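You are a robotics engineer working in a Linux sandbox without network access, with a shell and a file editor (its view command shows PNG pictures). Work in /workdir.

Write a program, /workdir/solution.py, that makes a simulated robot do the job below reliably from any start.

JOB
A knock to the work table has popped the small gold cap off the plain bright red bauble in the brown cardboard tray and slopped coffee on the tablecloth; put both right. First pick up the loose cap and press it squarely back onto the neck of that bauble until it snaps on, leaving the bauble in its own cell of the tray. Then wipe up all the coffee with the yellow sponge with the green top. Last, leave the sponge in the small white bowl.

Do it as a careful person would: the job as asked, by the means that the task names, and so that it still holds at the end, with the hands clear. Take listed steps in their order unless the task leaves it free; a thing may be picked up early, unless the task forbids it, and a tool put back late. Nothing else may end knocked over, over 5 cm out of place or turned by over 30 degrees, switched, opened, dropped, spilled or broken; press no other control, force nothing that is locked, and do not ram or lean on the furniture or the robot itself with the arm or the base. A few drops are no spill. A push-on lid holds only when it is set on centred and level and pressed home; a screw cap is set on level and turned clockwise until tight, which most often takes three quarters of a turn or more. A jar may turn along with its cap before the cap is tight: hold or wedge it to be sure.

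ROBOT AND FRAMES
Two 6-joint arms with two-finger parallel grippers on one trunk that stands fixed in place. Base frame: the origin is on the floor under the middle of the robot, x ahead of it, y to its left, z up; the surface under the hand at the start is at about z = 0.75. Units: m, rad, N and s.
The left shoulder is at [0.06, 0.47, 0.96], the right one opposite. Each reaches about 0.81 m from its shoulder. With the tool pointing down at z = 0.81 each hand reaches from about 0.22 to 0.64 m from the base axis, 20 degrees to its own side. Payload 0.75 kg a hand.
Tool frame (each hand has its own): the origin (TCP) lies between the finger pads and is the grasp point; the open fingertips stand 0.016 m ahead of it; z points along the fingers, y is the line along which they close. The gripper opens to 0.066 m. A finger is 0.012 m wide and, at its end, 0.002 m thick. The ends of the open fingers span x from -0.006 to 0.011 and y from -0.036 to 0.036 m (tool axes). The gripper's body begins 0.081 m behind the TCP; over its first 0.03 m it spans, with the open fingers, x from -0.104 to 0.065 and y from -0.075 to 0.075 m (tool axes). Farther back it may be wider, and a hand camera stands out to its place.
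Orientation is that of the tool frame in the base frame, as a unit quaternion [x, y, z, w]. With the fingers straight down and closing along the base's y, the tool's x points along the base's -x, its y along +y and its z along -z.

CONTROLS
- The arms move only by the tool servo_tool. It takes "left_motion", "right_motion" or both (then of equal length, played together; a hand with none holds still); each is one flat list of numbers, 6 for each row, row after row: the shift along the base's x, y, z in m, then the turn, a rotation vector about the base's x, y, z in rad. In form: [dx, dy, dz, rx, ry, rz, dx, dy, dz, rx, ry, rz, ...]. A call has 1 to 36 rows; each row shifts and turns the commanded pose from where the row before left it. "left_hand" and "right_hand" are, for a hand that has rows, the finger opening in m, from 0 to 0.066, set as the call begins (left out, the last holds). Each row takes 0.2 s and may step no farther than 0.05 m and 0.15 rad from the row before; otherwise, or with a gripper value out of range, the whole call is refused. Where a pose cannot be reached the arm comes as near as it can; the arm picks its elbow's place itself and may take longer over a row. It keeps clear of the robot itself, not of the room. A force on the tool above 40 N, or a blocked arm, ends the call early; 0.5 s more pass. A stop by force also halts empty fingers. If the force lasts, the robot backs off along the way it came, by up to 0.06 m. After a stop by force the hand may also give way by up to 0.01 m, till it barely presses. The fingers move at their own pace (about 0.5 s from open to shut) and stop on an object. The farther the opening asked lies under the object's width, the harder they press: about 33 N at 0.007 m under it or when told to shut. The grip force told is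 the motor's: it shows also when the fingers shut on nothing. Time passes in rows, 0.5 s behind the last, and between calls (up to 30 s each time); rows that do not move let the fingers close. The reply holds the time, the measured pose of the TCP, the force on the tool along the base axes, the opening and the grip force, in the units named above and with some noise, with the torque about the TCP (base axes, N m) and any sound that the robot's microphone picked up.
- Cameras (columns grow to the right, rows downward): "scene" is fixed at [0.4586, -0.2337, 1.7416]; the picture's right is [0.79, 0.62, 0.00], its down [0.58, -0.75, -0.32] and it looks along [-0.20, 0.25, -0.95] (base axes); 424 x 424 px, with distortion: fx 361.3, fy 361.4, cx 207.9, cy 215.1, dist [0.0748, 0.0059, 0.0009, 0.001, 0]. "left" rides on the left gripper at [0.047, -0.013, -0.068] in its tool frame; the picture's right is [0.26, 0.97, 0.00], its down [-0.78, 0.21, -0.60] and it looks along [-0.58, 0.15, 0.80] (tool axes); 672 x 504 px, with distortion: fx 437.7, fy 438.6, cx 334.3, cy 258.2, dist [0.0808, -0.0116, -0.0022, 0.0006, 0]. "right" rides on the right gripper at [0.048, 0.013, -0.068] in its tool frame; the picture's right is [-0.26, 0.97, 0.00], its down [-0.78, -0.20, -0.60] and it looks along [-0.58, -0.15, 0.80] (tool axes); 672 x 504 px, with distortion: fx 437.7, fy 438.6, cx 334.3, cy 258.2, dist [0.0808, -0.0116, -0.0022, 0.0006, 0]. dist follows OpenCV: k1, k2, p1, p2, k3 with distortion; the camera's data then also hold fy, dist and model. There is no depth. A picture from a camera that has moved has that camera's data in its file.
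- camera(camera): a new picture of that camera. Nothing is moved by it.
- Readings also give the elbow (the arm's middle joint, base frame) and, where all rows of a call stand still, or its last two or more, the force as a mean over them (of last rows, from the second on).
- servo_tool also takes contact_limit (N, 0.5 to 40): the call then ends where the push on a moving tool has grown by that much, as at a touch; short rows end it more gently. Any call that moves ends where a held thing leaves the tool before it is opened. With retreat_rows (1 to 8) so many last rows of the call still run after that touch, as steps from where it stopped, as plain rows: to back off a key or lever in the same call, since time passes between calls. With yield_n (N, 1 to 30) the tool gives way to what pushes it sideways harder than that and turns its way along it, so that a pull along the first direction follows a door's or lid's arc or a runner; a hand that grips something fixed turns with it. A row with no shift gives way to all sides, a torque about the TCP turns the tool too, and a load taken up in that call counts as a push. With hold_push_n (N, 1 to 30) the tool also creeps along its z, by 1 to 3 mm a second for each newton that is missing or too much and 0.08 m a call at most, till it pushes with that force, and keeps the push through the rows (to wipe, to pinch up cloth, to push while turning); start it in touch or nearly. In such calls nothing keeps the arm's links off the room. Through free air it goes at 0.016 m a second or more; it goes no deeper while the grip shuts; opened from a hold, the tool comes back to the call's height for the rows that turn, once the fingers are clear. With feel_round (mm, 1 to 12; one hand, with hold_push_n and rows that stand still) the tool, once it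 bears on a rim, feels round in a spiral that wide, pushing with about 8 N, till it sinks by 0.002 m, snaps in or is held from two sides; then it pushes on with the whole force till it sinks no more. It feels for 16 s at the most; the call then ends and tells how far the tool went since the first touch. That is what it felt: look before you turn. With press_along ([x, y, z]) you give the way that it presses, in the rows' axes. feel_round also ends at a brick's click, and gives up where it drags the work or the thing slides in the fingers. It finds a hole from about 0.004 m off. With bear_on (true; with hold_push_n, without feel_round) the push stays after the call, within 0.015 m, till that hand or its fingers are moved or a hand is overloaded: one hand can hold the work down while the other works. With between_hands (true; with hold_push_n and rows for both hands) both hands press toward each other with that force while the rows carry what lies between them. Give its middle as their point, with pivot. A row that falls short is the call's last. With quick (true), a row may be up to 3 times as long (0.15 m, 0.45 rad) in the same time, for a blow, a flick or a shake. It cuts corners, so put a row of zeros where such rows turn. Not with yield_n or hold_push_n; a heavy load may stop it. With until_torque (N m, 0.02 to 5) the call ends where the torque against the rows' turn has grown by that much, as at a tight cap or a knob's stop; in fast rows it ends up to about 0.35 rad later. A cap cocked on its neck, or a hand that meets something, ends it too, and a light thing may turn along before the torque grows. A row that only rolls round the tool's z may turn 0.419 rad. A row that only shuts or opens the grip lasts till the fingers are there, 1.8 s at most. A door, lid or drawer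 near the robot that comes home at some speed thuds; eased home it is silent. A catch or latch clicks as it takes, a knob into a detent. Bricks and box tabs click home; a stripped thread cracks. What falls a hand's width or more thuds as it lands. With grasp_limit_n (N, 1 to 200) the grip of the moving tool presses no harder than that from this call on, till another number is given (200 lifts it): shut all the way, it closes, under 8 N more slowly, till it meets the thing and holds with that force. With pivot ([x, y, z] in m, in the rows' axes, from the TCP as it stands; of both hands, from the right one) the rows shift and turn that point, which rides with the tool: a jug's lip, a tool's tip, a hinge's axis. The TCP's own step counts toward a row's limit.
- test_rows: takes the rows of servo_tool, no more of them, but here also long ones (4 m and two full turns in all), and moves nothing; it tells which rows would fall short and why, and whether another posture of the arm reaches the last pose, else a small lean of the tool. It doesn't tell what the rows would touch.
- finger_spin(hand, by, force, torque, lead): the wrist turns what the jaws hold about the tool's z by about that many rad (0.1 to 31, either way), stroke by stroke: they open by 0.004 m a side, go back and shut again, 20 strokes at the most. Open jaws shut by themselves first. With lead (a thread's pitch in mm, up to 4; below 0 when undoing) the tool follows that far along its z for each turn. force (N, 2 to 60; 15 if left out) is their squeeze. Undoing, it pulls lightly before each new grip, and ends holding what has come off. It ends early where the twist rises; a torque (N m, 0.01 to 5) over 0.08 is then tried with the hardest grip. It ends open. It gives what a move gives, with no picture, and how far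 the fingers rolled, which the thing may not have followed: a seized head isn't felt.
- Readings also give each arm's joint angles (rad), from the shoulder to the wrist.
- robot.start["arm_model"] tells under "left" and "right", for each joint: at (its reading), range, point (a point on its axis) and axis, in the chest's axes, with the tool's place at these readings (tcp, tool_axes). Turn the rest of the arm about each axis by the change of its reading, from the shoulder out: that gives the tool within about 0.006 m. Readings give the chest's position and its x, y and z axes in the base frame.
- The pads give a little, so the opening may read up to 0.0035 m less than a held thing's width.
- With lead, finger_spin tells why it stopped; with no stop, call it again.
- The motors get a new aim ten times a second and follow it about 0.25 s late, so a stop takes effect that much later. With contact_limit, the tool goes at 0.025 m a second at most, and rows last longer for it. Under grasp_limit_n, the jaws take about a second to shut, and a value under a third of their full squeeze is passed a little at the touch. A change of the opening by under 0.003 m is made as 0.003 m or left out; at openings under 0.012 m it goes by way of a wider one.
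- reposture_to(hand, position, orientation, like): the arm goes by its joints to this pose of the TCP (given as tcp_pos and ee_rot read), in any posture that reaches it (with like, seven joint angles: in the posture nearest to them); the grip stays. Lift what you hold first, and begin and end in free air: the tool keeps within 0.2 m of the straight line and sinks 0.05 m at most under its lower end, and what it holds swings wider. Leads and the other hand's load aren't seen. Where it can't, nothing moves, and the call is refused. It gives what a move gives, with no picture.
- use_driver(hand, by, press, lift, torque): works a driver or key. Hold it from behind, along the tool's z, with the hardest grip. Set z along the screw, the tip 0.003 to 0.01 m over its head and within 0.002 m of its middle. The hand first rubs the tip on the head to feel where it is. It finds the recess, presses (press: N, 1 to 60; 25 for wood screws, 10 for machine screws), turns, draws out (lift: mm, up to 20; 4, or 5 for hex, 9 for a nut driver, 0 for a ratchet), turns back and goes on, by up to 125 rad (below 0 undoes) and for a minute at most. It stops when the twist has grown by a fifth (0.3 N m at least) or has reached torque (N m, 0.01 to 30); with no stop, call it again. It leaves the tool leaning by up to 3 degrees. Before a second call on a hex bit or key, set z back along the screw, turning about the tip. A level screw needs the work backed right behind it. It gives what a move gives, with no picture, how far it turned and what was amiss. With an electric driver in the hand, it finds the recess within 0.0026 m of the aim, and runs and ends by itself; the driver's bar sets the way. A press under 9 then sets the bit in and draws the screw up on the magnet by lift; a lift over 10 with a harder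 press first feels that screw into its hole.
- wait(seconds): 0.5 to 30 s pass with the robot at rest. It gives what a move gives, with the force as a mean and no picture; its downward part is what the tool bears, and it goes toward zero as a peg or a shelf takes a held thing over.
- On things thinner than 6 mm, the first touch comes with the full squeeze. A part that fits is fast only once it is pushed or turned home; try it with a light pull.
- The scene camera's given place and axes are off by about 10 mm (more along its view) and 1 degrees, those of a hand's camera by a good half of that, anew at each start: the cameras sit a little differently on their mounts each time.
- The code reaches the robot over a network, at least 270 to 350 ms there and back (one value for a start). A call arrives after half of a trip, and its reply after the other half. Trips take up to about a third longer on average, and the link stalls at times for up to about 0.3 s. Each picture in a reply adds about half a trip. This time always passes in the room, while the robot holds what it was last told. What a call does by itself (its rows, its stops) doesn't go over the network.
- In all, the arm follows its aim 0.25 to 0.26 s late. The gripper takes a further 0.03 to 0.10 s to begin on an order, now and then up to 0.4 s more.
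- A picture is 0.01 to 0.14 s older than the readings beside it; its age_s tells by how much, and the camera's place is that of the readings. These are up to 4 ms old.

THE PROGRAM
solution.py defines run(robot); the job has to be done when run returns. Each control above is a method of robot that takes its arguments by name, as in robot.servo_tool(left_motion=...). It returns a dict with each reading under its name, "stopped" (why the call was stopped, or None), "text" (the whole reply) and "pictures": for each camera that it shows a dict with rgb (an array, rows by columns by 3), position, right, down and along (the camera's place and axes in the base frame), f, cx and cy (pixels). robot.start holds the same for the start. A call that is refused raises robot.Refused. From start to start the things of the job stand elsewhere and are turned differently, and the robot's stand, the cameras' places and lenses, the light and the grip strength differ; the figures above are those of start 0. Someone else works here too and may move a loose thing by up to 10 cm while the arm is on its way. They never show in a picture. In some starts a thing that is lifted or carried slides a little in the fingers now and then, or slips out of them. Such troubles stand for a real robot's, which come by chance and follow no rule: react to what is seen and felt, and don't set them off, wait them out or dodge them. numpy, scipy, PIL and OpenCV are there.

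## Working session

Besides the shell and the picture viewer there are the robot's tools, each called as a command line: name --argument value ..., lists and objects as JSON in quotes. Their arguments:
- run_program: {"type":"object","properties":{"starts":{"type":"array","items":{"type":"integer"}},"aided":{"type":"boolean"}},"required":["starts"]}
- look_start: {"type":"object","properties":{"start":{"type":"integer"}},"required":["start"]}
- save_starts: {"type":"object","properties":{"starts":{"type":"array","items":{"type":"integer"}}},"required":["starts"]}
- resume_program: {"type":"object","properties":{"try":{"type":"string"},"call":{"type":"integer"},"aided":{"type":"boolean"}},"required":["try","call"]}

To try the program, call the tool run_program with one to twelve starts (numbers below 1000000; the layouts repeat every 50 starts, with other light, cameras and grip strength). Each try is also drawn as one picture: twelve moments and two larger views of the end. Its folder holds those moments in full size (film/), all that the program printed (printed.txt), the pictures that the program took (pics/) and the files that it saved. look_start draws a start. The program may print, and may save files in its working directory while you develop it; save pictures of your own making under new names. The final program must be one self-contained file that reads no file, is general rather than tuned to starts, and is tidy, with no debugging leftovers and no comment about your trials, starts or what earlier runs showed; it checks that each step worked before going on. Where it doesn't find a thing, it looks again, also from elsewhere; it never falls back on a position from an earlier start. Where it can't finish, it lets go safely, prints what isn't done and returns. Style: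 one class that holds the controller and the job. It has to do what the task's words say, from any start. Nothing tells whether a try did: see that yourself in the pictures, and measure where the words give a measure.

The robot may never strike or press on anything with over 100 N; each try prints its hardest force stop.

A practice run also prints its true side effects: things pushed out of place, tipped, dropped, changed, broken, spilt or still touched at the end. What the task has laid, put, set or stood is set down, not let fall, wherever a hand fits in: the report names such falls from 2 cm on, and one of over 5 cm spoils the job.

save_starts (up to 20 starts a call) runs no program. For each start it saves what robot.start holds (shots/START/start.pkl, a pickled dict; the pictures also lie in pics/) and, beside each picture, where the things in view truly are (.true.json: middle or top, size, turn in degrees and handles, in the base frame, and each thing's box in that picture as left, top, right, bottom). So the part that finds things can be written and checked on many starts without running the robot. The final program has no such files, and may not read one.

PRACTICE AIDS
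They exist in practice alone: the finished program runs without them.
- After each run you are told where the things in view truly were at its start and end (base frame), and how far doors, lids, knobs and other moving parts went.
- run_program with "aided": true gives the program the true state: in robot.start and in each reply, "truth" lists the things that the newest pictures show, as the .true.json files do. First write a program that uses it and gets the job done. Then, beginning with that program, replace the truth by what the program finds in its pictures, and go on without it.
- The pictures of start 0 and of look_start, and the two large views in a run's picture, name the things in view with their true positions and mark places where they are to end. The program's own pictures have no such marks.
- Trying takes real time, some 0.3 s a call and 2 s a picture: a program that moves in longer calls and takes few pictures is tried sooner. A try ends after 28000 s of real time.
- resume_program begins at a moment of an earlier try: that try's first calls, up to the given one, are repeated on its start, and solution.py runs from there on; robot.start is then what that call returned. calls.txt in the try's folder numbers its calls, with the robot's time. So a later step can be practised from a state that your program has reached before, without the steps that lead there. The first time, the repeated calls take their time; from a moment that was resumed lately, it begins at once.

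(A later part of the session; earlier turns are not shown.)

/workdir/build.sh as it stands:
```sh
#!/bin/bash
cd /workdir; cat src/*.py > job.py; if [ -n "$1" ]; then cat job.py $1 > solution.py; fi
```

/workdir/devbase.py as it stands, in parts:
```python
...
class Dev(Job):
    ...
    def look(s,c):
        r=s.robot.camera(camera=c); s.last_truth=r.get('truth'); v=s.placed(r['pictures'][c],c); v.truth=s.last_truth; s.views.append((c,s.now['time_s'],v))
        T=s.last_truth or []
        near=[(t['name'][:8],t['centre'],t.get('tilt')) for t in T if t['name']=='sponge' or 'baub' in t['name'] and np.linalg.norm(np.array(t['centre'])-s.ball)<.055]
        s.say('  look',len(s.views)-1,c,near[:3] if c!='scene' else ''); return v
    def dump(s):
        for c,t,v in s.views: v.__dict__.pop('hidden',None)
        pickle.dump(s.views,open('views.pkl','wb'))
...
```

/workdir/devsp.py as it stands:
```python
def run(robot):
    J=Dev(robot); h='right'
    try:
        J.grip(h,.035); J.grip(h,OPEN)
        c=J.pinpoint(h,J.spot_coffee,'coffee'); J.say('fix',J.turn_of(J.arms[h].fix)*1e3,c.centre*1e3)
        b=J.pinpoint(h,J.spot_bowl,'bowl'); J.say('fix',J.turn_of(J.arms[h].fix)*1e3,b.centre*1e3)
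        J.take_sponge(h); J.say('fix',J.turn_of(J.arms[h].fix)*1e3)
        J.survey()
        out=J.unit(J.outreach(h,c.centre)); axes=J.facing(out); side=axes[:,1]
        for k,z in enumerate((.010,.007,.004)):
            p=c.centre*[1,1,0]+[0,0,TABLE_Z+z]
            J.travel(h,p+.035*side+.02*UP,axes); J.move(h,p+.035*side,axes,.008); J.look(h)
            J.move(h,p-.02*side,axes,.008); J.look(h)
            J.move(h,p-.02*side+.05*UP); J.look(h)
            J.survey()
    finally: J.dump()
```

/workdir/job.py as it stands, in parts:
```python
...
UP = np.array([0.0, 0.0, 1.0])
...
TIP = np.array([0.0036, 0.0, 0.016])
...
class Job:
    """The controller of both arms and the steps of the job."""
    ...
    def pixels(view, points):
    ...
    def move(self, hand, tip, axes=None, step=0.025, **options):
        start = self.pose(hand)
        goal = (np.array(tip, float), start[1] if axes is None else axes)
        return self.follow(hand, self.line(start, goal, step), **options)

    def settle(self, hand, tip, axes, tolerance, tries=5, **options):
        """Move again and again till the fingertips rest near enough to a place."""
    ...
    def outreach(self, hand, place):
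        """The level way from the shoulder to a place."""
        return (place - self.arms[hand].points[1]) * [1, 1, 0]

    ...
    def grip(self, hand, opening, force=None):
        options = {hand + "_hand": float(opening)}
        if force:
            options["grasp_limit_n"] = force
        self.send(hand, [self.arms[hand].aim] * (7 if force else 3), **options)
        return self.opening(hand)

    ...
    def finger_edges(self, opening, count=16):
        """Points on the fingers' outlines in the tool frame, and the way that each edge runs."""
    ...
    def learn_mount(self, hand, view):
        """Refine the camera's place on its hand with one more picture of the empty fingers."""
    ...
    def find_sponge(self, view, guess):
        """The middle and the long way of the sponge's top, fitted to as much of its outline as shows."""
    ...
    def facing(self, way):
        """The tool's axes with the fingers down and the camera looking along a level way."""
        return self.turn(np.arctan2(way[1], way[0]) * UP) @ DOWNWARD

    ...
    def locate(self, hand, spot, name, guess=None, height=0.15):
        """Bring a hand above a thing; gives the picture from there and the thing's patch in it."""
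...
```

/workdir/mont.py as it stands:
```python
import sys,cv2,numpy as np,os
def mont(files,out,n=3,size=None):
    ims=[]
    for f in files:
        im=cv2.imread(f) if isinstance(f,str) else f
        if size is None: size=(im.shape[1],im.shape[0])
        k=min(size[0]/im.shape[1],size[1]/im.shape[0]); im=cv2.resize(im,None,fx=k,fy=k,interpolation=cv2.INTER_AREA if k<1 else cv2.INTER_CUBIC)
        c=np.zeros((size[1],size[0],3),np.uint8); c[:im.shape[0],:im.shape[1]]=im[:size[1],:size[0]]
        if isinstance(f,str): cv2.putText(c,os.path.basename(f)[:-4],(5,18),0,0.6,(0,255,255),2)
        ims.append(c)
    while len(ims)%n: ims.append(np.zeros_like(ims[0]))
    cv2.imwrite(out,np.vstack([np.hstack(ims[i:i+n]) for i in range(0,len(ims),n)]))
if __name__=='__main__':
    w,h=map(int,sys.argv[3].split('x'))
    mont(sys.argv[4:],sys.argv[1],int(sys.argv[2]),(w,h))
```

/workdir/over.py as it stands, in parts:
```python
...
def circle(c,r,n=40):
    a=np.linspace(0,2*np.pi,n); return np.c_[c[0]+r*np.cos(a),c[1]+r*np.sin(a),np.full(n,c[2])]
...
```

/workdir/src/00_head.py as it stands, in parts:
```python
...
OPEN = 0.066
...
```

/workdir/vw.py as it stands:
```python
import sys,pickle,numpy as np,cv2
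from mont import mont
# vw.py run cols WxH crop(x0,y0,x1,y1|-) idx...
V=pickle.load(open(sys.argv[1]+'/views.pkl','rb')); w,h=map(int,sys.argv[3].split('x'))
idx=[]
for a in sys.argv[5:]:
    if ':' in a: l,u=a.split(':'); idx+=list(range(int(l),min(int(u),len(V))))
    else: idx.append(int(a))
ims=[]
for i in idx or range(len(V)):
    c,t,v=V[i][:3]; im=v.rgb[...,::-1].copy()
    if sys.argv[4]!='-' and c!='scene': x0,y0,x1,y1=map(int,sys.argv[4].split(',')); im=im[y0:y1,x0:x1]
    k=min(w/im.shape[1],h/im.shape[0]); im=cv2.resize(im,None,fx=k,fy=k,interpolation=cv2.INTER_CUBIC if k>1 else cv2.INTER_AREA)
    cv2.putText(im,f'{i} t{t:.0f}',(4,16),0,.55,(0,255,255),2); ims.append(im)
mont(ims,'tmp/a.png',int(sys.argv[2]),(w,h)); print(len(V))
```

run_program --starts '[0,7]' --aided true

```text
start 0: the program ran to its end; ended at 142 s after 60 calls; force stops 0; side effects: sponge is still touched; picture: runs/024_start0/film.png
truly, at the start (base frame, m): plain bauble middle [0.424, 0.328, 0.786], turned -90.0 degrees; sponge middle [0.34, -0.234, 0.766]; weighing bowl middle [0.496, -0.226, 0.774], turned 166.0 degrees; bauble cap middle [0.424, 0.184, 0.823], turned -90.0 degrees; bauble cap middle [0.424, 0.256, 0.823], turned -90.0 degrees; bauble cap middle [0.424, 0.112, 0.823], turned -90.0 degrees; bauble cap middle [0.496, 0.184, 0.823], turned -90.0 degrees; plain bauble middle [0.424, 0.184, 0.786], turned -90.0 degrees; bauble cap middle [0.496, 0.256, 0.823], turned -90.0 degrees; plain bauble middle [0.424, 0.256, 0.786], turned -90.0 degrees; plain bauble middle [0.424, 0.112, 0.786], turned -90.0 degrees; bauble cap middle [0.496, 0.328, 0.823], turned -90.0 degrees; plain bauble middle [0.496, 0.184, 0.786], turned -90.0 degrees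; plain bauble middle [0.496, 0.256, 0.786], turned -90.0 degrees; bauble tray middle [0.46, 0.22, 0.764], turned -90.0 degrees; kitchen scale tare button middle [0.589, -0.105, 0.769], slid to -0.0 (shut 0.0, open 0.002)
truly, at the end (base frame, m): plain bauble middle [0.424, 0.328, 0.786], turned -90.0 degrees; sponge middle [0.368, -0.441, 0.889]; weighing bowl middle [0.496, -0.226, 0.774], turned 166.0 degrees; rubber stamp middle [0.59, -0.34, 0.789], turned -90.0 degrees; gift card middle [0.595, -0.46, 0.75], turned -90.0 degrees; cash box key middle [0.57, -0.673, 0.79], turned to 0.0 degrees (shut 0.0, open 90.0); coin middle [0.665, -0.48, 0.751], turned -90.0 degrees; coin middle [0.66, -0.52, 0.751], turned -90.0 degrees; transfer sheet middle [0.62, -0.23, 0.751], its own corners [[0.575, -0.185, 0.75], [0.575, -0.275, 0.75], [0.665, -0.275, 0.75], [0.665, -0.185, 0.75]], 100% lying open; cash box lid middle [0.649, -0.675, 0.826], turned to -0.0 degrees (shut 0.0, open 105.0); bauble cap middle [0.496, 0.328, 0.823], turned -90.0 degrees; bauble cap middle [0.424, 0.256, 0.823], turned -90.0 degrees; ink pad middle [0.73, -0.34, 0.758], turned -90.0 degrees; cash box middle [0.652, -0.675, 0.776], turned -90.0 degrees; plain bauble middle [0.496, 0.328, 0.786], turned -90.0 degrees; plain bauble middle [0.424, 0.256, 0.786], turned -90.0 degrees
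truly, parts that move: kitchen scale tare button slides from 0 (shut) to 2 (open) mm: -0 at the start, -0 to -0 on the way, -0 at the end; turntable switch slides from 0 (shut) to 14 (open) mm: 0 at the start, 0 to 0 on the way, 0 at the end; turntable plate turns from 0 (shut) to 360 (open) degrees: 0 at the start, 0 to 0 on the way, 0 at the end; cash box key turns from 0 (shut) to 90 (open) degrees: 0 at the start, 0 to 0 on the way, 0 at the end; cash box lid turns from 0 (shut) to 105 (open) degrees: -0 at the start, -0 to -0 on the way, -0 at the end

start 7: the program ran to its end; ended at 143 s after 61 calls; force stops 0; side effects: none; picture: runs/024_start7/film.png
truly, at the start (base frame, m): plain bauble middle [0.374, 0.278, 0.786], turned -90.0 degrees; sponge middle [0.289, -0.24, 0.766]; weighing bowl middle [0.442, -0.296, 0.774], turned -100.0 degrees; bauble cap middle [0.374, 0.062, 0.823], turned -90.0 degrees; bauble cap middle [0.29, 0.02, 0.759], turned -90.0 degrees; plain bauble middle [0.374, 0.062, 0.786], turned -90.0 degrees; bauble cap middle [0.374, 0.134, 0.823], turned -90.0 degrees; bauble cap middle [0.374, 0.206, 0.823], turned -90.0 degrees; kitchen scale tare button middle [0.539, -0.155, 0.769], slid to -0.0 (shut 0.0, open 0.002); bauble cap middle [0.446, 0.134, 0.823], turned -90.0 degrees; plain bauble middle [0.374, 0.134, 0.786], turned -90.0 degrees; bauble cap middle [0.446, 0.206, 0.823], turned -90.0 degrees; plain bauble middle [0.374, 0.206, 0.786], turned -90.0 degrees; plain bauble middle [0.446, 0.134, 0.786], turned -90.0 degrees; bauble tray middle [0.41, 0.17, 0.764], turned -90.0 degrees; plain bauble middle [0.446, 0.206, 0.786], turned -90.0 degrees
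truly, at the end (base frame, m): plain bauble middle [0.374, 0.278, 0.786], turned -90.0 degrees; sponge middle [0.439, -0.118, 0.766]; weighing bowl middle [0.442, -0.296, 0.774], turned -100.0 degrees; gift card middle [0.545, -0.51, 0.75], turned -90.0 degrees; rubber stamp middle [0.54, -0.39, 0.789], turned -90.0 degrees; coin middle [0.615, -0.53, 0.751], turned -90.0 degrees; coin middle [0.61, -0.57, 0.751], turned -90.0 degrees; transfer sheet middle [0.57, -0.28, 0.751], its own corners [[0.525, -0.235, 0.75], [0.525, -0.325, 0.75], [0.615, -0.325, 0.75], [0.615, -0.235, 0.75]], 100% lying open; cash box lid middle [0.6, -0.725, 0.826], turned to -0.0 degrees (shut 0.0, open 105.0); ink pad middle [0.68, -0.39, 0.758], turned -90.0 degrees; bauble cap middle [0.446, 0.278, 0.823], turned -90.0 degrees; cash box middle [0.602, -0.725, 0.776], turned -90.0 degrees; star-print card stand middle [0.7, -0.53, 0.761], turned -87.0 degrees; bauble cap middle [0.374, 0.206, 0.823], turned -90.0 degrees; plain bauble middle [0.446, 0.278, 0.786], turned -90.0 degrees; heat press switch middle [0.534, 0.577, 0.771], slid to 0.0 (shut 0.0, open 0.014)
truly, parts that move: kitchen scale tare button slides from 0 (shut) to 2 (open) mm: -0 at the start, -0 to -0 on the way, -0 at the end; turntable switch slides from 0 (shut) to 14 (open) mm: 0 at the start, 0 to 0 on the way, 0 at the end; heat press switch slides from 0 (shut) to 14 (open) mm: 0 at the start, 0 to 0 on the way, 0 at the end; turntable plate turns from 0 (shut) to 360 (open) degrees: 0 at the start, 0 to 0 on the way, 0 at the end; cash box lid turns from 0 (shut) to 105 (open) degrees: -0 at the start, -0 to -0 on the way, -0 at the end
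```

```bash
cd /workdir; grep -v "spot_bowl\|locate" runs/024_start7/log.txt | sed "s/('plain ba'[^)]*)//; s/  */ /g" | cut -c1-130 | tail -n +8; python3 vw.py runs/024_start7 5 280x230 - 8:30
```

```text
t20 look 1 right [('sponge', [0.289, -0.24, 0.766], None)]
t20 spot_coffee ({centre=[408.2 -97.4 750. ] way=[ 447.2 -894.4 0. ] length=0.09591 width=0.07624 score=0.6138})
t24 . r [ 392.7 -116.9 842.3] F [-3.9 -4.6 -0.7] w 65.9 g 0 
t24 look 2 right [('sponge', [0.289, -0.24, 0.766], None)]
t24 spot_coffee ({centre=[410.1 -99.7 750. ] way=[332.8 943. 0. ] length=0.09253 width=0.08154 score=0.6103})
t24 fix [-19.3 -15.2 0. ] [ 411.7 -101.8 750. ]
t30 . r [ 252.4 -500.8 1038.6] F [-2. -0.2 -2.6] w 65.9 g 0 
t30 look 3 scene 
t36 . r [ 408.6 -296.5 964.9] F [-6.5 -1.2 -3.2] w 65.9 g 0 
t36 look 4 right [('sponge', [0.289, -0.24, 0.766], None)]
t40 . r [ 419.5 -305.6 893.8] F [-1.7 -1.2 -2.7] w 65.9 g 0 
t40 look 5 right [('sponge', [0.289, -0.24, 0.766], None)]
t40 fix [-51.4 15.5 0.5] [ 435.7 -300.2 799. ]
t40 > take_sponge (right)
t43 . r [ 419. -306. 894.3] F [-3.6 -1.7 -2.1] w 65.9 g 0 
t47 . r [ 250.4 -501.7 1036.3] F [-2.5 -0.9 -4.1] w 65.9 g 0 
t47 look 6 scene 
t47 spot_sponge ({centre=[ 289.7 -230. 782. ] way=[617.8 786.3 0. ] length=0.09243 width=0.06221 score=-0.003282})
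t52 . r [ 264.4 -253. 967. ] F [-1.2 0.7 -1.1] w 65.9 g 0 
t52 look 7 right [('sponge', [0.289, -0.24, 0.766], None)]
t52 spot_sponge ({centre=[ 280.3 -243.5 782. ] way=[669. 743.3 0. ] length=0.08852 width=0.06444 score=-0.004677})
t55 . r [ 265. -261.2 877.8] F [1.1 2.5 1.4] w 65.9 g 0 
t55 look 8 right [('sponge', [0.289, -0.24, 0.766], None)]
t55 spot_sponge ({centre=[ 283.2 -245.7 782. ] way=[680.5 732.8 0. ] length=0.09213 width=0.0645 score=-0.004977})
t58 . r [ 281.4 -251.1 822.1] F [-2.1 -3.4 0.6] w 65.9 g 0 
t60 . r [ 286.7 -248. 821.3] F [-2.2 -0.8 -0.6] w 65.9 g 0 
t60 look 9 right [('sponge', [0.289, -0.24, 0.766], None)]
t60 find_sponge {centre=[ 287.6 -245.9 782. ] way=[677.7 735.3 0. ] score=1.037}
t63 . r [ 286. -246.1 794.6] F [-4.3 -3.3 -2.4] w 65.9 g 0 
t63 look 10 right [('sponge', [0.289, -0.24, 0.766], None)]
t63 find_sponge {centre=[ 287.7 -245.4 782. ] way=[677.3 735.7 0. ] score=1.032}
t66 . r [ 288.1 -245.4 787.9] F [-1.4 -1.7 -0.7] w 65.9 g 0 
t68 . r [ 286.9 -243.4 762.9] F [-0.9 0. 5.4] w 65.9 g 0 
t70 . r [ 287.4 -242.6 762.9] F [-0.5 1.5 0.7] w 39.1 g 7 stopped in row 2 (right hand): the held thing left the tool; the command
t70 !! stopped in row 2 (right hand): the held thing left the tool; the commanded pose is now the measured one
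t73 . r [ 291.1 -244.7 878.7] F [ 1.1 2.8 -0.4] w 39.8 g 4 
t73 look 11 right [('sponge', [0.292, -0.24, 0.877], None)]
t73 has_sponge True
t73 fix [-76.8 -16.9 -0.5]
t78 . r [ 313.3 -485.3 882.3] F [-0.5 -0.7 -2.9] w 39.8 g 4 
t78 look 12 scene 
t85 . r [383.5 -77.2 772. ] F [-2.2 -1.2 2.2] w 39.8 g 4 
t88 . r [385.5 -76.1 764.6] F [ -9.5 -10.5 6.6] w 39.9 g 4 
t88 look 13 right [('sponge', [0.384, -0.071, 0.773], None)]
t91 . r [ 416.6 -101.7 764.7] F [-7.1 4.5 9.7] w 39.8 g 3 
t91 look 14 right [('sponge', [0.408, -0.091, 0.766], None)]
t94 . r [ 429.8 -126.9 793.8] F [-5.7 -3.7 -3.7] w 38.6 g 0 
t94 look 15 right [('sponge', [0.427, -0.119, 0.766], None)]
t100 . r [ 315.7 -398.5 890.1] F [-3.8 0.8 2.1] w 38.6 g 0 
t100 look 16 scene 
t107 . r [380.4 -81.7 757.4] F [-3.8 -1.7 1.8] w 38.4 g 0 
t109 . r [384.6 -78.2 754.4] F [ 6.1 9.3 -0.8] w 38.4 g 0 
t109 look 17 right [('sponge', [0.426, -0.116, 0.771], None)]
t113 . r [ 424.4 -111.6 762.9] F [2.9 8.7 3.2] w 38.4 g 0 
t113 look 18 right [('sponge', [0.466, -0.144, 0.766], None)]
t116 . r [ 428.5 -119.2 811.6] F [-8. -8.2 -2.6] w 38.6 g 0 
t116 look 19 right [('sponge', [0.461, -0.146, 0.781], None)]
t121 . r [ 318.2 -300.5 888.2] F [-6.1 -2.2 -1.1] w 38.6 g 0 
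t121 look 20 scene 
t127 . r [382.1 -80.8 764.8] F [-2.7 -2.9 -0.3] w 38.6 g 0 
t129 . r [384.8 -76.7 754. ] F [-1.7 0.1 0. ] w 38.4 g 0 
t129 look 21 right [('sponge', [0.424, -0.117, 0.77], None)]
t133 . r [ 422.7 -110.8 755.4] F [2.7 7.8 2. ] w 40.6 g 0 
t133 look 22 right [('sponge', [0.463, -0.148, 0.766], None)]
t136 . r [ 432.2 -119.7 799.1] F [12.6 9.4 0.1] w 41.2 g 0 
t136 look 23 right [('sponge', [0.468, -0.153, 0.78], None)]
t143 . r [ 331. -495.1 889.2] F [-1.8 -0.4 5.5] w 41.2 g 0 
t143 look 24 scene 
25
```

View /workdir/tmp/a.png

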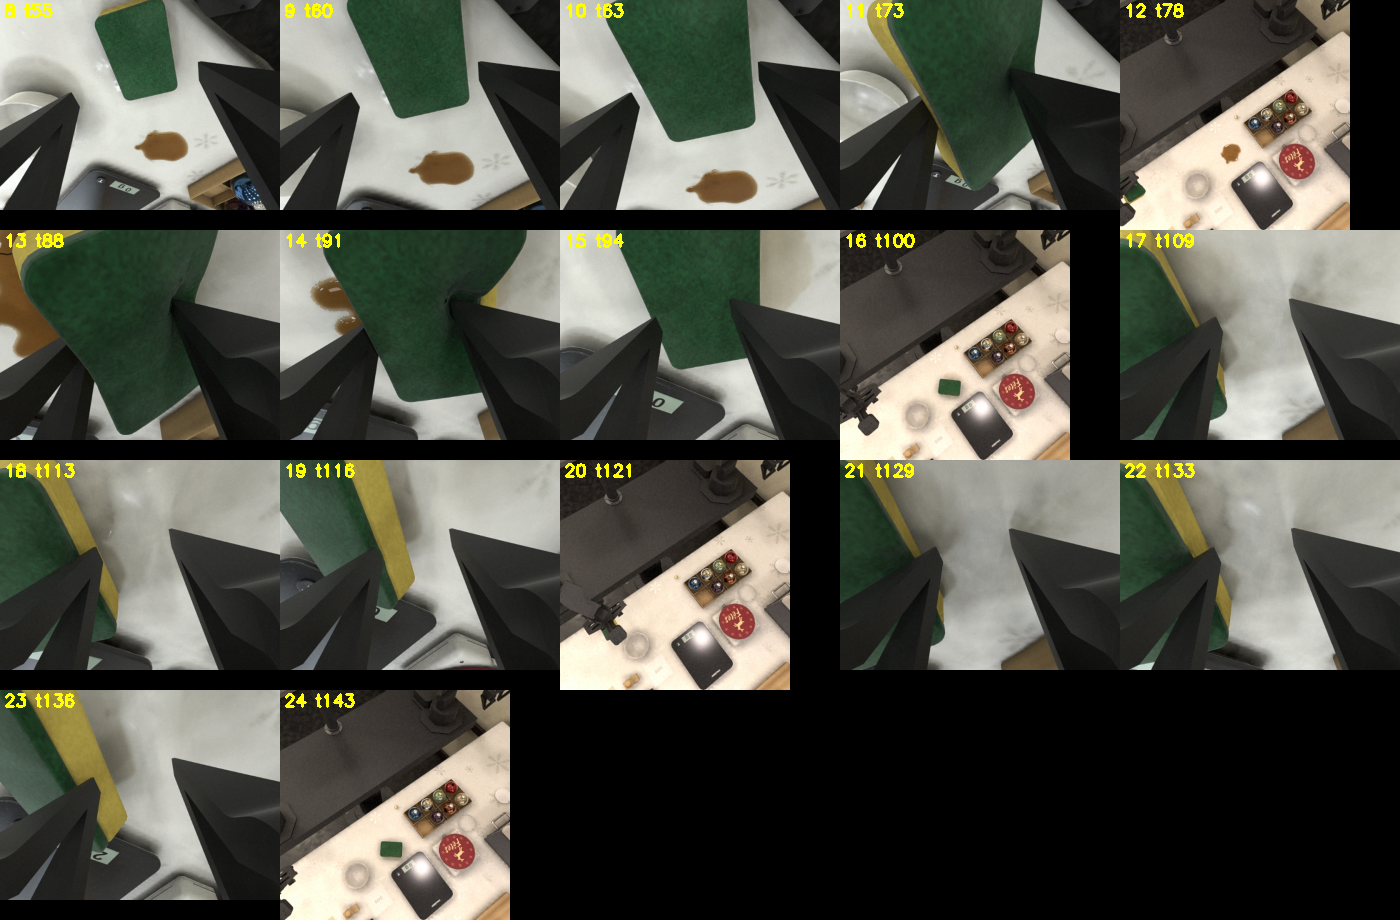

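```bash
cd /workdir && cat > t19.py <<'E'
import pickle,numpy as np,cv2,sys
from job import *
from mont import mont
np.set_printoptions(linewidth=200,suppress=True,precision=1)
J=Job.__new__(Job); ims=[]
for r,i in (('024_start7',10),('024_start0',10)):
    V=pickle.load(open('runs/'+r+'/views.pkl','rb')); v=V[i][2]
    print(v.tool.T@(v.eye-v.tcp)*1e3, v.opening)
    im=cv2.resize(v.rgb[...,::-1],None,fx=1,fy=1).copy()
    p,_=J.finger_edges(v.opening)
    for q in J.pixels(v,v.tcp+p@v.tool.T): cv2.circle(im,tuple(int(round(a)) for a in q),1,(0,255,255),-1)
    s=J.find_sponge(v,SimpleNamespace(centre=np.r_[(v.tcp+v.tool@TIP)[:2],.782],way=-v.tool[:,0]))
    side=np.cross(UP,s.way)
    box=np.array([s.centre+a*.045*s.score*s.way+b*.03*s.score*side for a,b in((1,1),(1,-1),(-1,-1),(-1,1),(1,1))])
    for a,b in zip(box,box[1:]):
        for q in J.pixels(v,np.linspace(a,b,30)): cv2.circle(im,tuple(int(round(a)) for a in q),1,(0,0,255),-1)
    print((s.centre-v.tcp-v.tool@TIP)@v.tool*1e3,s.score)
    ims.append(im); ims.append(V[i+1][2].rgb[...,::-1].copy())
mont(ims,'tmp/a.png',2,(672,504))
E
python3 t19.py;  grep -v "spot_bowl\|locate" runs/024_start0/log.txt | sed "s/('plain ba'[^)]*)//; s/  */ /g" | cut -c1-130 | grep -E "fix|find_sp|^t(6[0-9]|7[0-9]|8[0-9]|9[0-9]|1[0-9][0-9]) \. "
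```

```text
[ 49.4  15.7 -66.9] 0.0659
[-1.3 -0.3 12.4] 1.031024346260363
[ 43.8  11.5 -69.5] 0.066
[ 0.  -1.2 12.5] 1.025724117812629
t23 fix [-11.7 56.3 0. ] [465.5 -60. 750. ]
t41 fix [ 85. -14.8 2.3] [ 496.4 -224.2 799. ]
t59 find_sponge {centre=[ 341.2 -236.3 782. ] way=[485.8 874. 0. ] score=1.03}
t62 . r [ 340.2 -236.5 794. ] F [-2.2 -3.4 -1.6] w 66.0 g 0 
t62 find_sponge {centre=[ 341.4 -236.3 782. ] way=[485.7 874.1 0. ] score=1.025}
t64 . r [ 340.3 -236. 788.3] F [-1.3 -0.4 -1.8] w 66.0 g 0 
t67 . r [ 342.3 -237.1 763.4] F [-1.8 -5.2 1.6] w 66.0 g 0 
t69 . r [ 342.7 -236.9 763.6] F [ 2.1 -0.9 2.9] w 41.8 g 6 
t72 . r [ 342.2 -236. 875.2] F [-0.9 -1.1 -5.2] w 41.0 g 3 
t72 fix [54.5 10.5 1.5]
t78 . r [ 364.4 -437.4 884.4] F [-0.3 1.2 -0.6] w 40.9 g 3 
t85 . r [437.9 -37.6 770.4] F [-8.7 -8.2 2.1] w 41.0 g 4 
t87 . r [440.8 -34.1 765.3] F [3.6 6.6 6.7] w 41.0 g 3 
t91 . r [474. -67.8 759.5] F [-4.9 1.3 6. ] w 40.9 g 3 
t94 . r [483.6 -84.1 792.9] F [ 9.1 8.4 -3.2] w 41.0 g 3 
t99 . r [ 370. -307.2 891.8] F [-3.2 -1.6 -0.2] w 41.0 g 3 
t106 . r [436.7 -37.4 764.7] F [6.6 8.3 3.3] w 41.0 g 3 
t108 . r [439.2 -34.2 761.1] F [-3.4 -3. 6.9] w 41.0 g 4 
t112 . r [472.1 -66.2 754.5] F [-1.4 4.8 4.4] w 41.0 g 4 
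t115 . r [484.8 -84.6 797.2] F [-2.4 -3.4 -2.1] w 40.9 g 3 
t120 . r [ 366.6 -136.7 884.5] F [-1.1 1.6 -0.5] w 40.9 g 3 
t126 . r [436.5 -37.7 769.7] F [-5.7 -5.5 2.5] w 41.0 g 3 
t128 . r [439.3 -32.1 760.6] F [-9.5 -9.7 6.9] w 41.0 g 4 
t132 . r [472.9 -68.2 749.9] F [0.9 8.6 3.9] w 41.0 g 4 
t135 . r [485.5 -81.9 797.2] F [14.4 13.2 0.9] w 41.0 g 4 
t141 . r [ 369.9 -439.9 892.5] F [-0.3 0.2 2.3] w 41.0 g 4 
```

View /workdir/tmp/a.png

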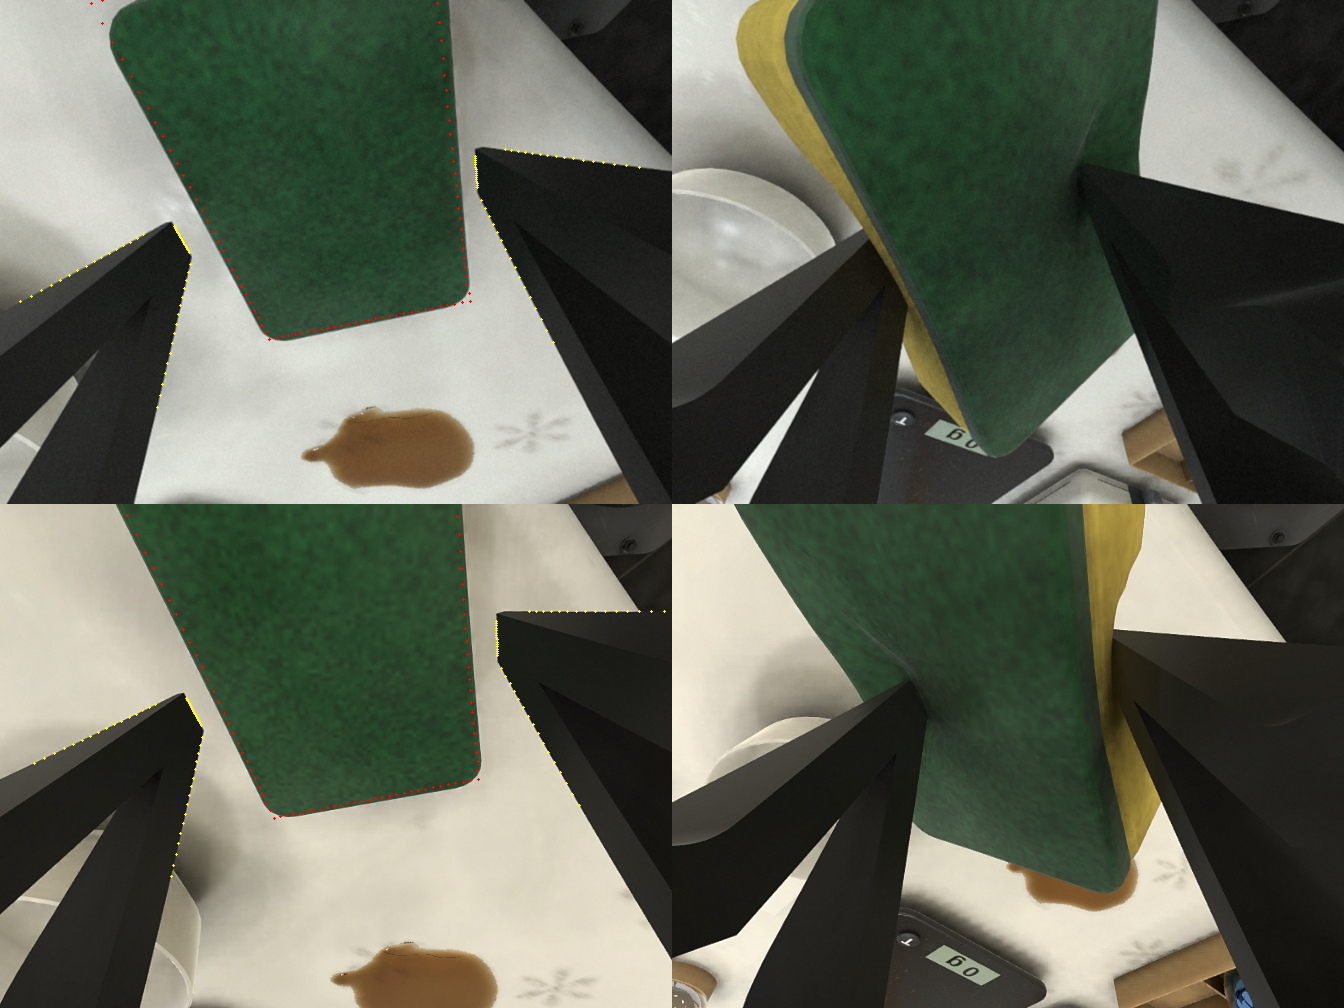

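```bash
cd /workdir && cat > devsp.py <<'E'
def run(robot):
    J=Dev(robot); h='right'
    try:
        view,sponge=J.locate(h,J.spot_sponge,'sponge')
        J.grip(h,.03); J.learn_mount(h,J.look(h)); J.grip(h,OPEN)
        for rise in (0.04, 0.012):
            axes = J.facing(sponge.way * np.sign(sponge.way @ J.outreach(h, sponge.centre)))
            J.settle(h, sponge.centre + rise * UP, axes, 0.003, 3)
            sponge = J.find_sponge(J.look(h), sponge)
        J.settle(h, sponge.centre + 0.006 * UP, axes, 0.0008)
        for z in (.780,.772,.764,.756):
            J.settle(h,np.r_[sponge.centre[:2],z],axes,.001,2); J.look(h)
        for w in (.055,.045,.035,.025):
            J.grip(h,w); J.look(h)
        J.move(h,np.r_[sponge.centre[:2],.80],axes); J.look(h)
    finally: J.dump()
E
cat devbase.py devsp.py > dev.py; ./build.sh dev.py
```

```text
(no output)
```

run_program --starts '[0,7]' --aided true

```text
start 0: the program ran to its end; ended at 63 s after 38 calls; force stops 0; side effects: sponge is still touched; sponge was laid on the spill, not wiped over it; picture: runs/025_start0/film.png
truly, at the start (base frame, m): plain bauble middle [0.424, 0.328, 0.786], turned -90.0 degrees; sponge middle [0.34, -0.234, 0.766]; weighing bowl middle [0.496, -0.226, 0.774], turned 166.0 degrees; bauble cap middle [0.424, 0.184, 0.823], turned -90.0 degrees; bauble cap middle [0.424, 0.256, 0.823], turned -90.0 degrees; bauble cap middle [0.424, 0.112, 0.823], turned -90.0 degrees; bauble cap middle [0.496, 0.184, 0.823], turned -90.0 degrees; plain bauble middle [0.424, 0.184, 0.786], turned -90.0 degrees; bauble cap middle [0.496, 0.256, 0.823], turned -90.0 degrees; plain bauble middle [0.424, 0.256, 0.786], turned -90.0 degrees; plain bauble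 middle [0.424, 0.112, 0.786], turned -90.0 degrees; bauble cap middle [0.496, 0.328, 0.823], turned -90.0 degrees; plain bauble middle [0.496, 0.184, 0.786], turned -90.0 degrees; plain bauble middle [0.496, 0.256, 0.786], turned -90.0 degrees; bauble tray middle [0.46, 0.22, 0.764], turned -90.0 degrees; kitchen scale tare button middle [0.589, -0.105, 0.769], slid to -0.0 (shut 0.0, open 0.002)
truly, at the end (base frame, m): plain bauble middle [0.424, 0.328, 0.786], turned -90.0 degrees; sponge middle [0.34, -0.235, 0.805]; weighing bowl middle [0.496, -0.226, 0.774], turned 166.0 degrees; rubber stamp middle [0.59, -0.34, 0.789], turned -90.0 degrees; kitchen scale tare button middle [0.589, -0.105, 0.769], slid to -0.0 (shut 0.0, open 0.002); transfer sheet middle [0.62, -0.23, 0.751], its own corners [[0.575, -0.185, 0.75], [0.575, -0.275, 0.75], [0.665, -0.275, 0.75], [0.665, -0.185, 0.75]], 100% lying open; bauble cap middle [0.34, 0.07, 0.759], turned -90.0 degrees; gift card middle [0.595, -0.46, 0.75], turned -90.0 degrees; bauble cap middle [0.424, 0.112, 0.823], turned -90.0 degrees; plain bauble middle [0.424, 0.112, 0.786], turned -90.0 degrees; bauble cap middle [0.496, 0.328, 0.823], turned -90.0 degrees; bauble cap middle [0.424, 0.256, 0.823], turned -90.0 degrees; kitchen scale middle [0.675, -0.05, 0.759], turned -90.0 degrees; ink pad middle [0.73, -0.34, 0.758], turned -90.0 degrees; plain bauble middle [0.496, 0.328, 0.786], turned -90.0 degrees; plain bauble middle [0.424, 0.256, 0.786], turned -90.0 degrees
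truly, parts that move: kitchen scale tare button slides from 0 (shut) to 2 (open) mm: -0 at the start, -0 to -0 on the way, -0 at the end

start 7: the program ran to its end; ended at 73 s after 42 calls; force stops 0; side effects: sponge is still touched; sponge was laid on the spill, not wiped over it; picture: runs/025_start7/film.png
truly, at the start (base frame, m): plain bauble middle [0.374, 0.278, 0.786], turned -90.0 degrees; sponge middle [0.289, -0.24, 0.766]; weighing bowl middle [0.442, -0.296, 0.774], turned -100.0 degrees; bauble cap middle [0.374, 0.062, 0.823], turned -90.0 degrees; bauble cap middle [0.29, 0.02, 0.759], turned -90.0 degrees; plain bauble middle [0.374, 0.062, 0.786], turned -90.0 degrees; bauble cap middle [0.374, 0.134, 0.823], turned -90.0 degrees; bauble cap middle [0.374, 0.206, 0.823], turned -90.0 degrees; kitchen scale tare button middle [0.539, -0.155, 0.769], slid to -0.0 (shut 0.0, open 0.002); bauble cap middle [0.446, 0.134, 0.823], turned -90.0 degrees; plain bauble middle [0.374, 0.134, 0.786], turned -90.0 degrees; bauble cap middle [0.446, 0.206, 0.823], turned -90.0 degrees; plain bauble middle [0.374, 0.206, 0.786], turned -90.0 degrees; plain bauble middle [0.446, 0.134, 0.786], turned -90.0 degrees; bauble tray middle [0.41, 0.17, 0.764], turned -90.0 degrees; plain bauble middle [0.446, 0.206, 0.786], turned -90.0 degrees
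truly, at the end (base frame, m): plain bauble middle [0.374, 0.278, 0.786], turned -90.0 degrees; sponge middle [0.287, -0.24, 0.806]; weighing bowl middle [0.442, -0.296, 0.774], turned -100.0 degrees; bauble cap middle [0.29, 0.02, 0.759], turned -90.0 degrees; kitchen scale tare button middle [0.539, -0.155, 0.769], slid to -0.0 (shut 0.0, open 0.002); transfer sheet middle [0.57, -0.28, 0.751], its own corners [[0.525, -0.235, 0.75], [0.525, -0.325, 0.75], [0.615, -0.325, 0.75], [0.615, -0.235, 0.75]], 100% lying open; rubber stamp middle [0.54, -0.39, 0.789], turned -90.0 degrees; bauble cap middle [0.374, 0.062, 0.823], turned -90.0 degrees; plain bauble middle [0.374, 0.062, 0.786], turned -90.0 degrees; kitchen scale middle [0.625, -0.1, 0.759], turned -90.0 degrees; bauble cap middle [0.446, 0.278, 0.823], turned -90.0 degrees; gift card middle [0.545, -0.51, 0.75], turned -90.0 degrees; bauble cap middle [0.374, 0.134, 0.823], turned -90.0 degrees; plain bauble middle [0.374, 0.134, 0.786], turned -90.0 degrees; bauble cap middle [0.374, 0.206, 0.823], turned -90.0 degrees; plain bauble middle [0.446, 0.278, 0.786], turned -90.0 degrees
truly, parts that move: kitchen scale tare button slides from 0 (shut) to 2 (open) mm: -0 at the start, -0 to -0 on the way, -0 at the end; turntable switch slides from 0 (shut) to 14 (open) mm: 0 at the start, 0 to 0 on the way, 0 at the end; heat press switch slides from 0 (shut) to 14 (open) mm: 0 at the start, 0 to 0 on the way, 0 at the end
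```

```bash
cd /workdir && for s in 0 7; do grep -v "spot_bowl\|locate\|look" runs/025_start$s/log.txt | sed "s/  */ /g" | cut -c1-110 | tail -17; done; python3 vw.py runs/025_start0 5 280x210 - 4:14; cp tmp/a.png tmp/b.png;  python3 vw.py runs/025_start7 5 280x210 - 4:14; python3 -c "
import cv2,numpy as np; cv2.imwrite('tmp/a.png',np.vstack([cv2.imread('tmp/b.png'),cv2.imread('tmp/a.png')]))"
```

```text
t30 . r [ 338.8 -240.7 787.7] F [-4.3 -4.6 -1.7] w 66.0 g 0 
t32 . r [ 339. -240.4 787.9] F [-3.1 -4.9 -1.7] w 66.0 g 0 
t34 . r [ 340.9 -239.2 787.8] F [ 3.3 2.3 -0.2] w 66.0 g 0 
t36 . r [ 339.4 -240.2 786.6] F [ 0.3 -0.2 -2.5] w 66.0 g 0 
t38 . r [ 340.7 -239.7 787.7] F [ 6.2 5.4 -2.3] w 66.0 g 0 
t40 . r [ 339.8 -240.3 779.9] F [ 4.4 3.6 -2.2] w 66.0 g 0 
t42 . r [ 338.8 -241.2 772.4] F [-2.4 -3.3 -2.4] w 66.0 g 0 
t44 . r [ 339. -241. 772.5] F [-2.4 -2.5 -1. ] w 66.0 g 0 
t47 . r [ 340.6 -239.8 764.2] F [ 6. 3.2 -2.3] w 66.0 g 0 
t49 . r [ 338.4 -240.1 756.5] F [-0.9 0.3 -1.2] w 66.0 g 0 
t51 . r [ 339.8 -239.6 756.6] F [-2.9 -1.6 -2.9] w 66.0 g 0 
t53 . r [ 339.8 -239.6 756.7] F [-2. -2. 0.] w 55.9 g 3 
t55 . r [ 339.7 -239.8 756.9] F [ 3.2 3.1 -0.2] w 44.9 g 6 stopped in row 3 (right hand): the held thing left 
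t55 !! stopped in row 3 (right hand): the held thing left the tool; the commanded pose is now the measured one
t58 . r [ 339.7 -239.8 756.9] F [-2.3 -2.1 -0.1] w 37.0 g 8 
t60 . r [ 339.8 -239.7 757. ] F [1.1 1.2 0. ] w 27.7 g 12 
t63 . r [ 340.3 -241. 797.7] F [ 3.8 2.6 -2.5] w 27.5 g 12 
t41 . r [ 285.1 -242. 787.7] F [-6.2 -4.5 -3.3] w 65.9 g 0 
t43 . r [ 286.5 -240.5 788.7] F [-0.8 -1.2 0.5] w 65.9 g 0 
t45 . r [ 285.9 -241.3 787.5] F [ 0.1 0.2 -1.8] w 65.9 g 0 
t48 . r [ 286.5 -240.5 780.9] F [-0.8 1. 0.4] w 65.9 g 0 
t50 . r [ 286.6 -241.3 779.4] F [-5.5 -5.8 -1.3] w 65.9 g 0 
t52 . r [ 286.2 -241.3 771. ] F [-3. -2.2 -3.3] w 65.9 g 0 
t54 . r [ 287.1 -240.1 772.2] F [ 3.3 4. -3.5] w 65.9 g 0 
t57 . r [ 286.4 -240.2 764.1] F [ 1.2 1.9 -3.3] w 65.9 g 0 
t59 . r [ 286. -241. 757.] F [-1. -1.7 -2.9] w 65.9 g 0 
t61 . r [ 285.8 -240.8 756.5] F [-2.2 -2. -1.2] w 65.9 g 0 
t63 . r [ 287. -241. 756.9] F [ 0.7 1. -1.9] w 54.2 g 3 stopped in row 2 (right hand): the held thing left the
t63 !! stopped in row 2 (right hand): the held thing left the tool; the commanded pose is now the measured one
t66 . r [ 286.9 -240.9 756.9] F [ 0.6 2.1 -0.1] w 46.1 g 6 
t67 . r [ 286.9 -241. 756.9] F [ 0.1 1.2 -0.4] w 33.3 g 10 stopped in row 3 (right hand): the held thing left 
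t67 !! stopped in row 3 (right hand): the held thing left the tool; the commanded pose is now the measured one
t70 . r [ 286.9 -241. 757. ] F [0.2 0.8 1.6] w 26.7 g 14 
t72 . r [ 285.1 -241. 798.2] F [-0.9 -0.6 -2.3] w 26.7 g 14 
14
14
```

View /workdir/tmp/a.png

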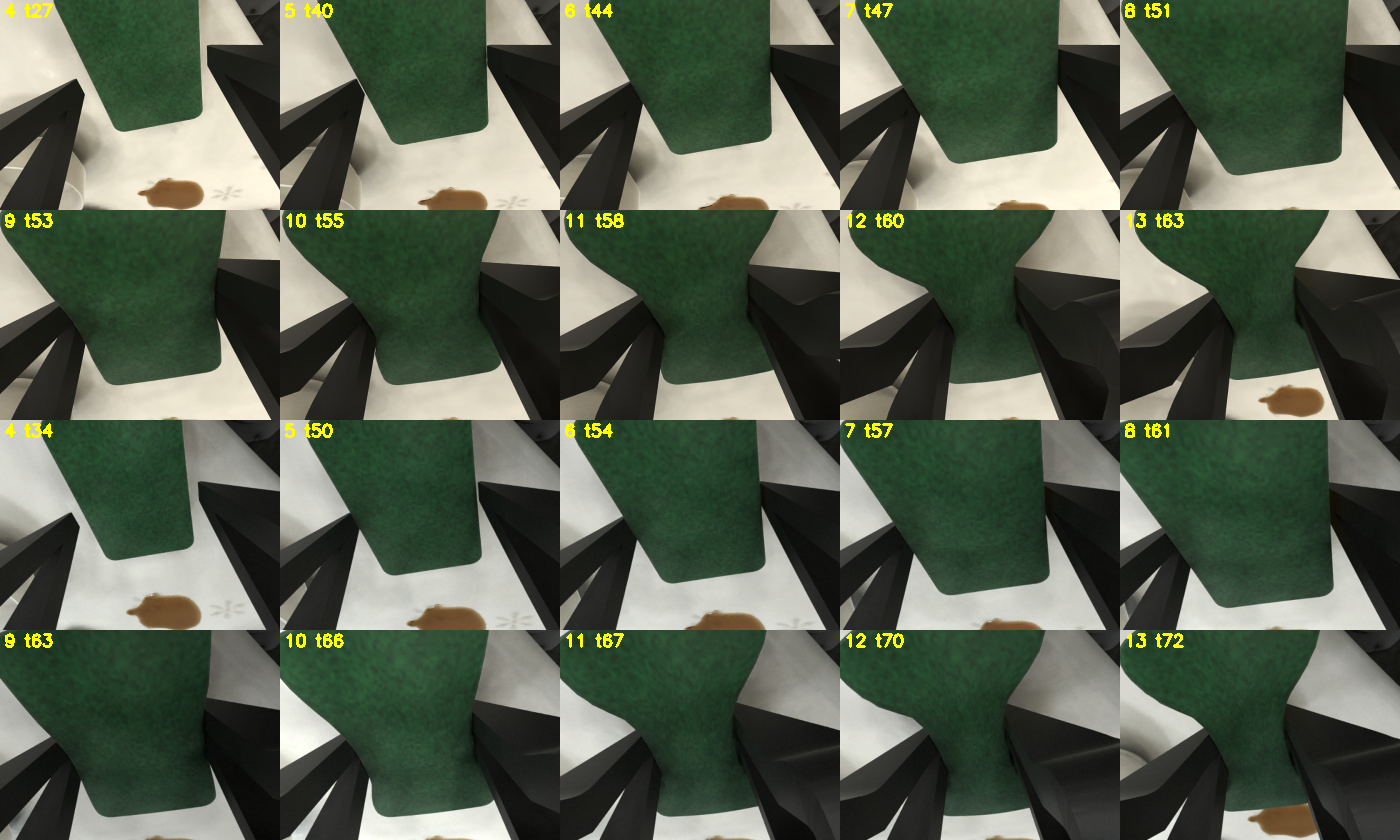

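```bash
cd /workdir
grep -m1 -o "stopped in row.*" runs/025_start0/log.txt; python3 - <<'E'
import pickle,numpy as np,cv2
from job import *
from mont import mont
J=Job.__new__(Job); ims=[]
V=pickle.load(open('runs/024_start0/views.pkl','rb'))
for i,(c,t,v) in enumerate(V):
    if i<12: continue
    if c=='scene':
        p=J.pixels(v,np.array([.465,-.06,.75])).astype(int); im=cv2.resize(v.rgb[p[1]-45:p[1]+45,p[0]-60:p[0]+60,::-1],(336,252),interpolation=cv2.INTER_CUBIC)
    else: im=cv2.resize(v.rgb[...,::-1],(336,252),interpolation=cv2.INTER_AREA)
    cv2.putText(im,f'{i}',(4,16),0,.55,(0,255,255),2); ims.append(im)
mont(ims[:12],'tmp/a.png',4,(336,252))
E
```

```text
stopped in row 3 (right hand): the held thing left the tool; the commanded pose is now the measured one
```

View /workdir/tmp/a.png

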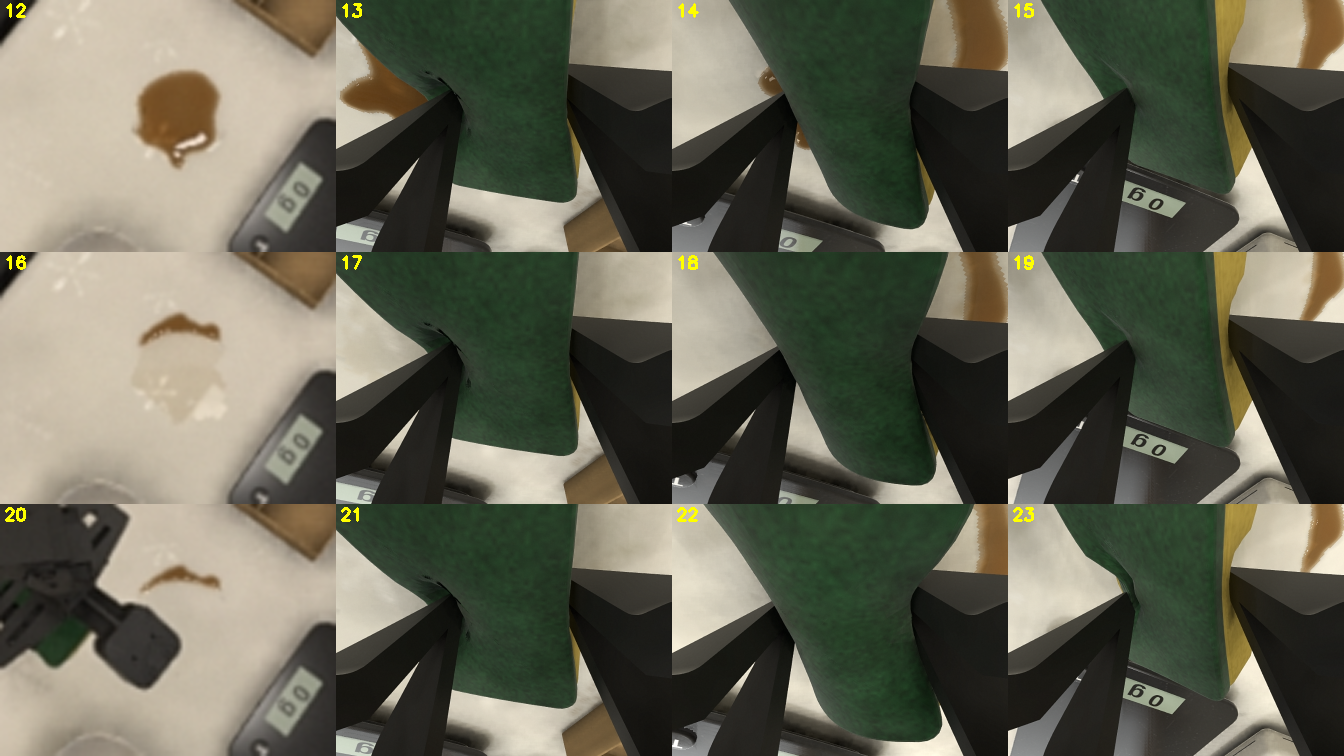

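View /workdir/start0/pics/000_scene.png

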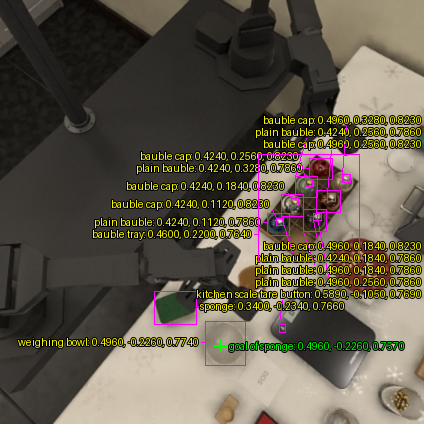

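```bash
cd /workdir; ls start0 start0/pics; python3 -c "
import json; T=json.load(open('shots/0/pics/000_scene.true.json')); print(type(T)); print([t for t in (T if isinstance(T,list) else T['things']) if t['name'] in('sponge','weighing bowl') or len(t)>7][:4])"
```

```text
start0:
pics

start0/pics:
000_left.json
000_left.png
000_right.json
000_right.png
000_scene.json
000_scene.png
<class 'dict'>
[{'name': 'sponge', 'centre': [0.34, -0.234, 0.766], 'corners': [[0.389, -0.212, 0.753], [0.338, -0.18, 0.753], [0.291, -0.256, 0.767], [0.342, -0.288, 0.753]], 'top_z': 0.782, 'box': [154, 291, 196, 324]}, {'name': 'weighing bowl', 'centre': [0.496, -0.226, 0.774], 'size': [0.1, 0.098, 0.049], 'yaw': 166.0, 'tilt': 0, 'foot_top_z': [0.75, 0.799], 'box': [205, 321, 245, 365]}, {'name': 'kitchen scale tare button', 'centre': [0.589, -0.105, 0.769], 'handles': [[0.589, -0.105, 0.771]], 'moves': 'slides', 'axis': [0.0, 0.0, -1.0], 'now': -0.0, 'shut_open': [0.0, 0.002], 'box': [279, 324, 285, 332]}]
```

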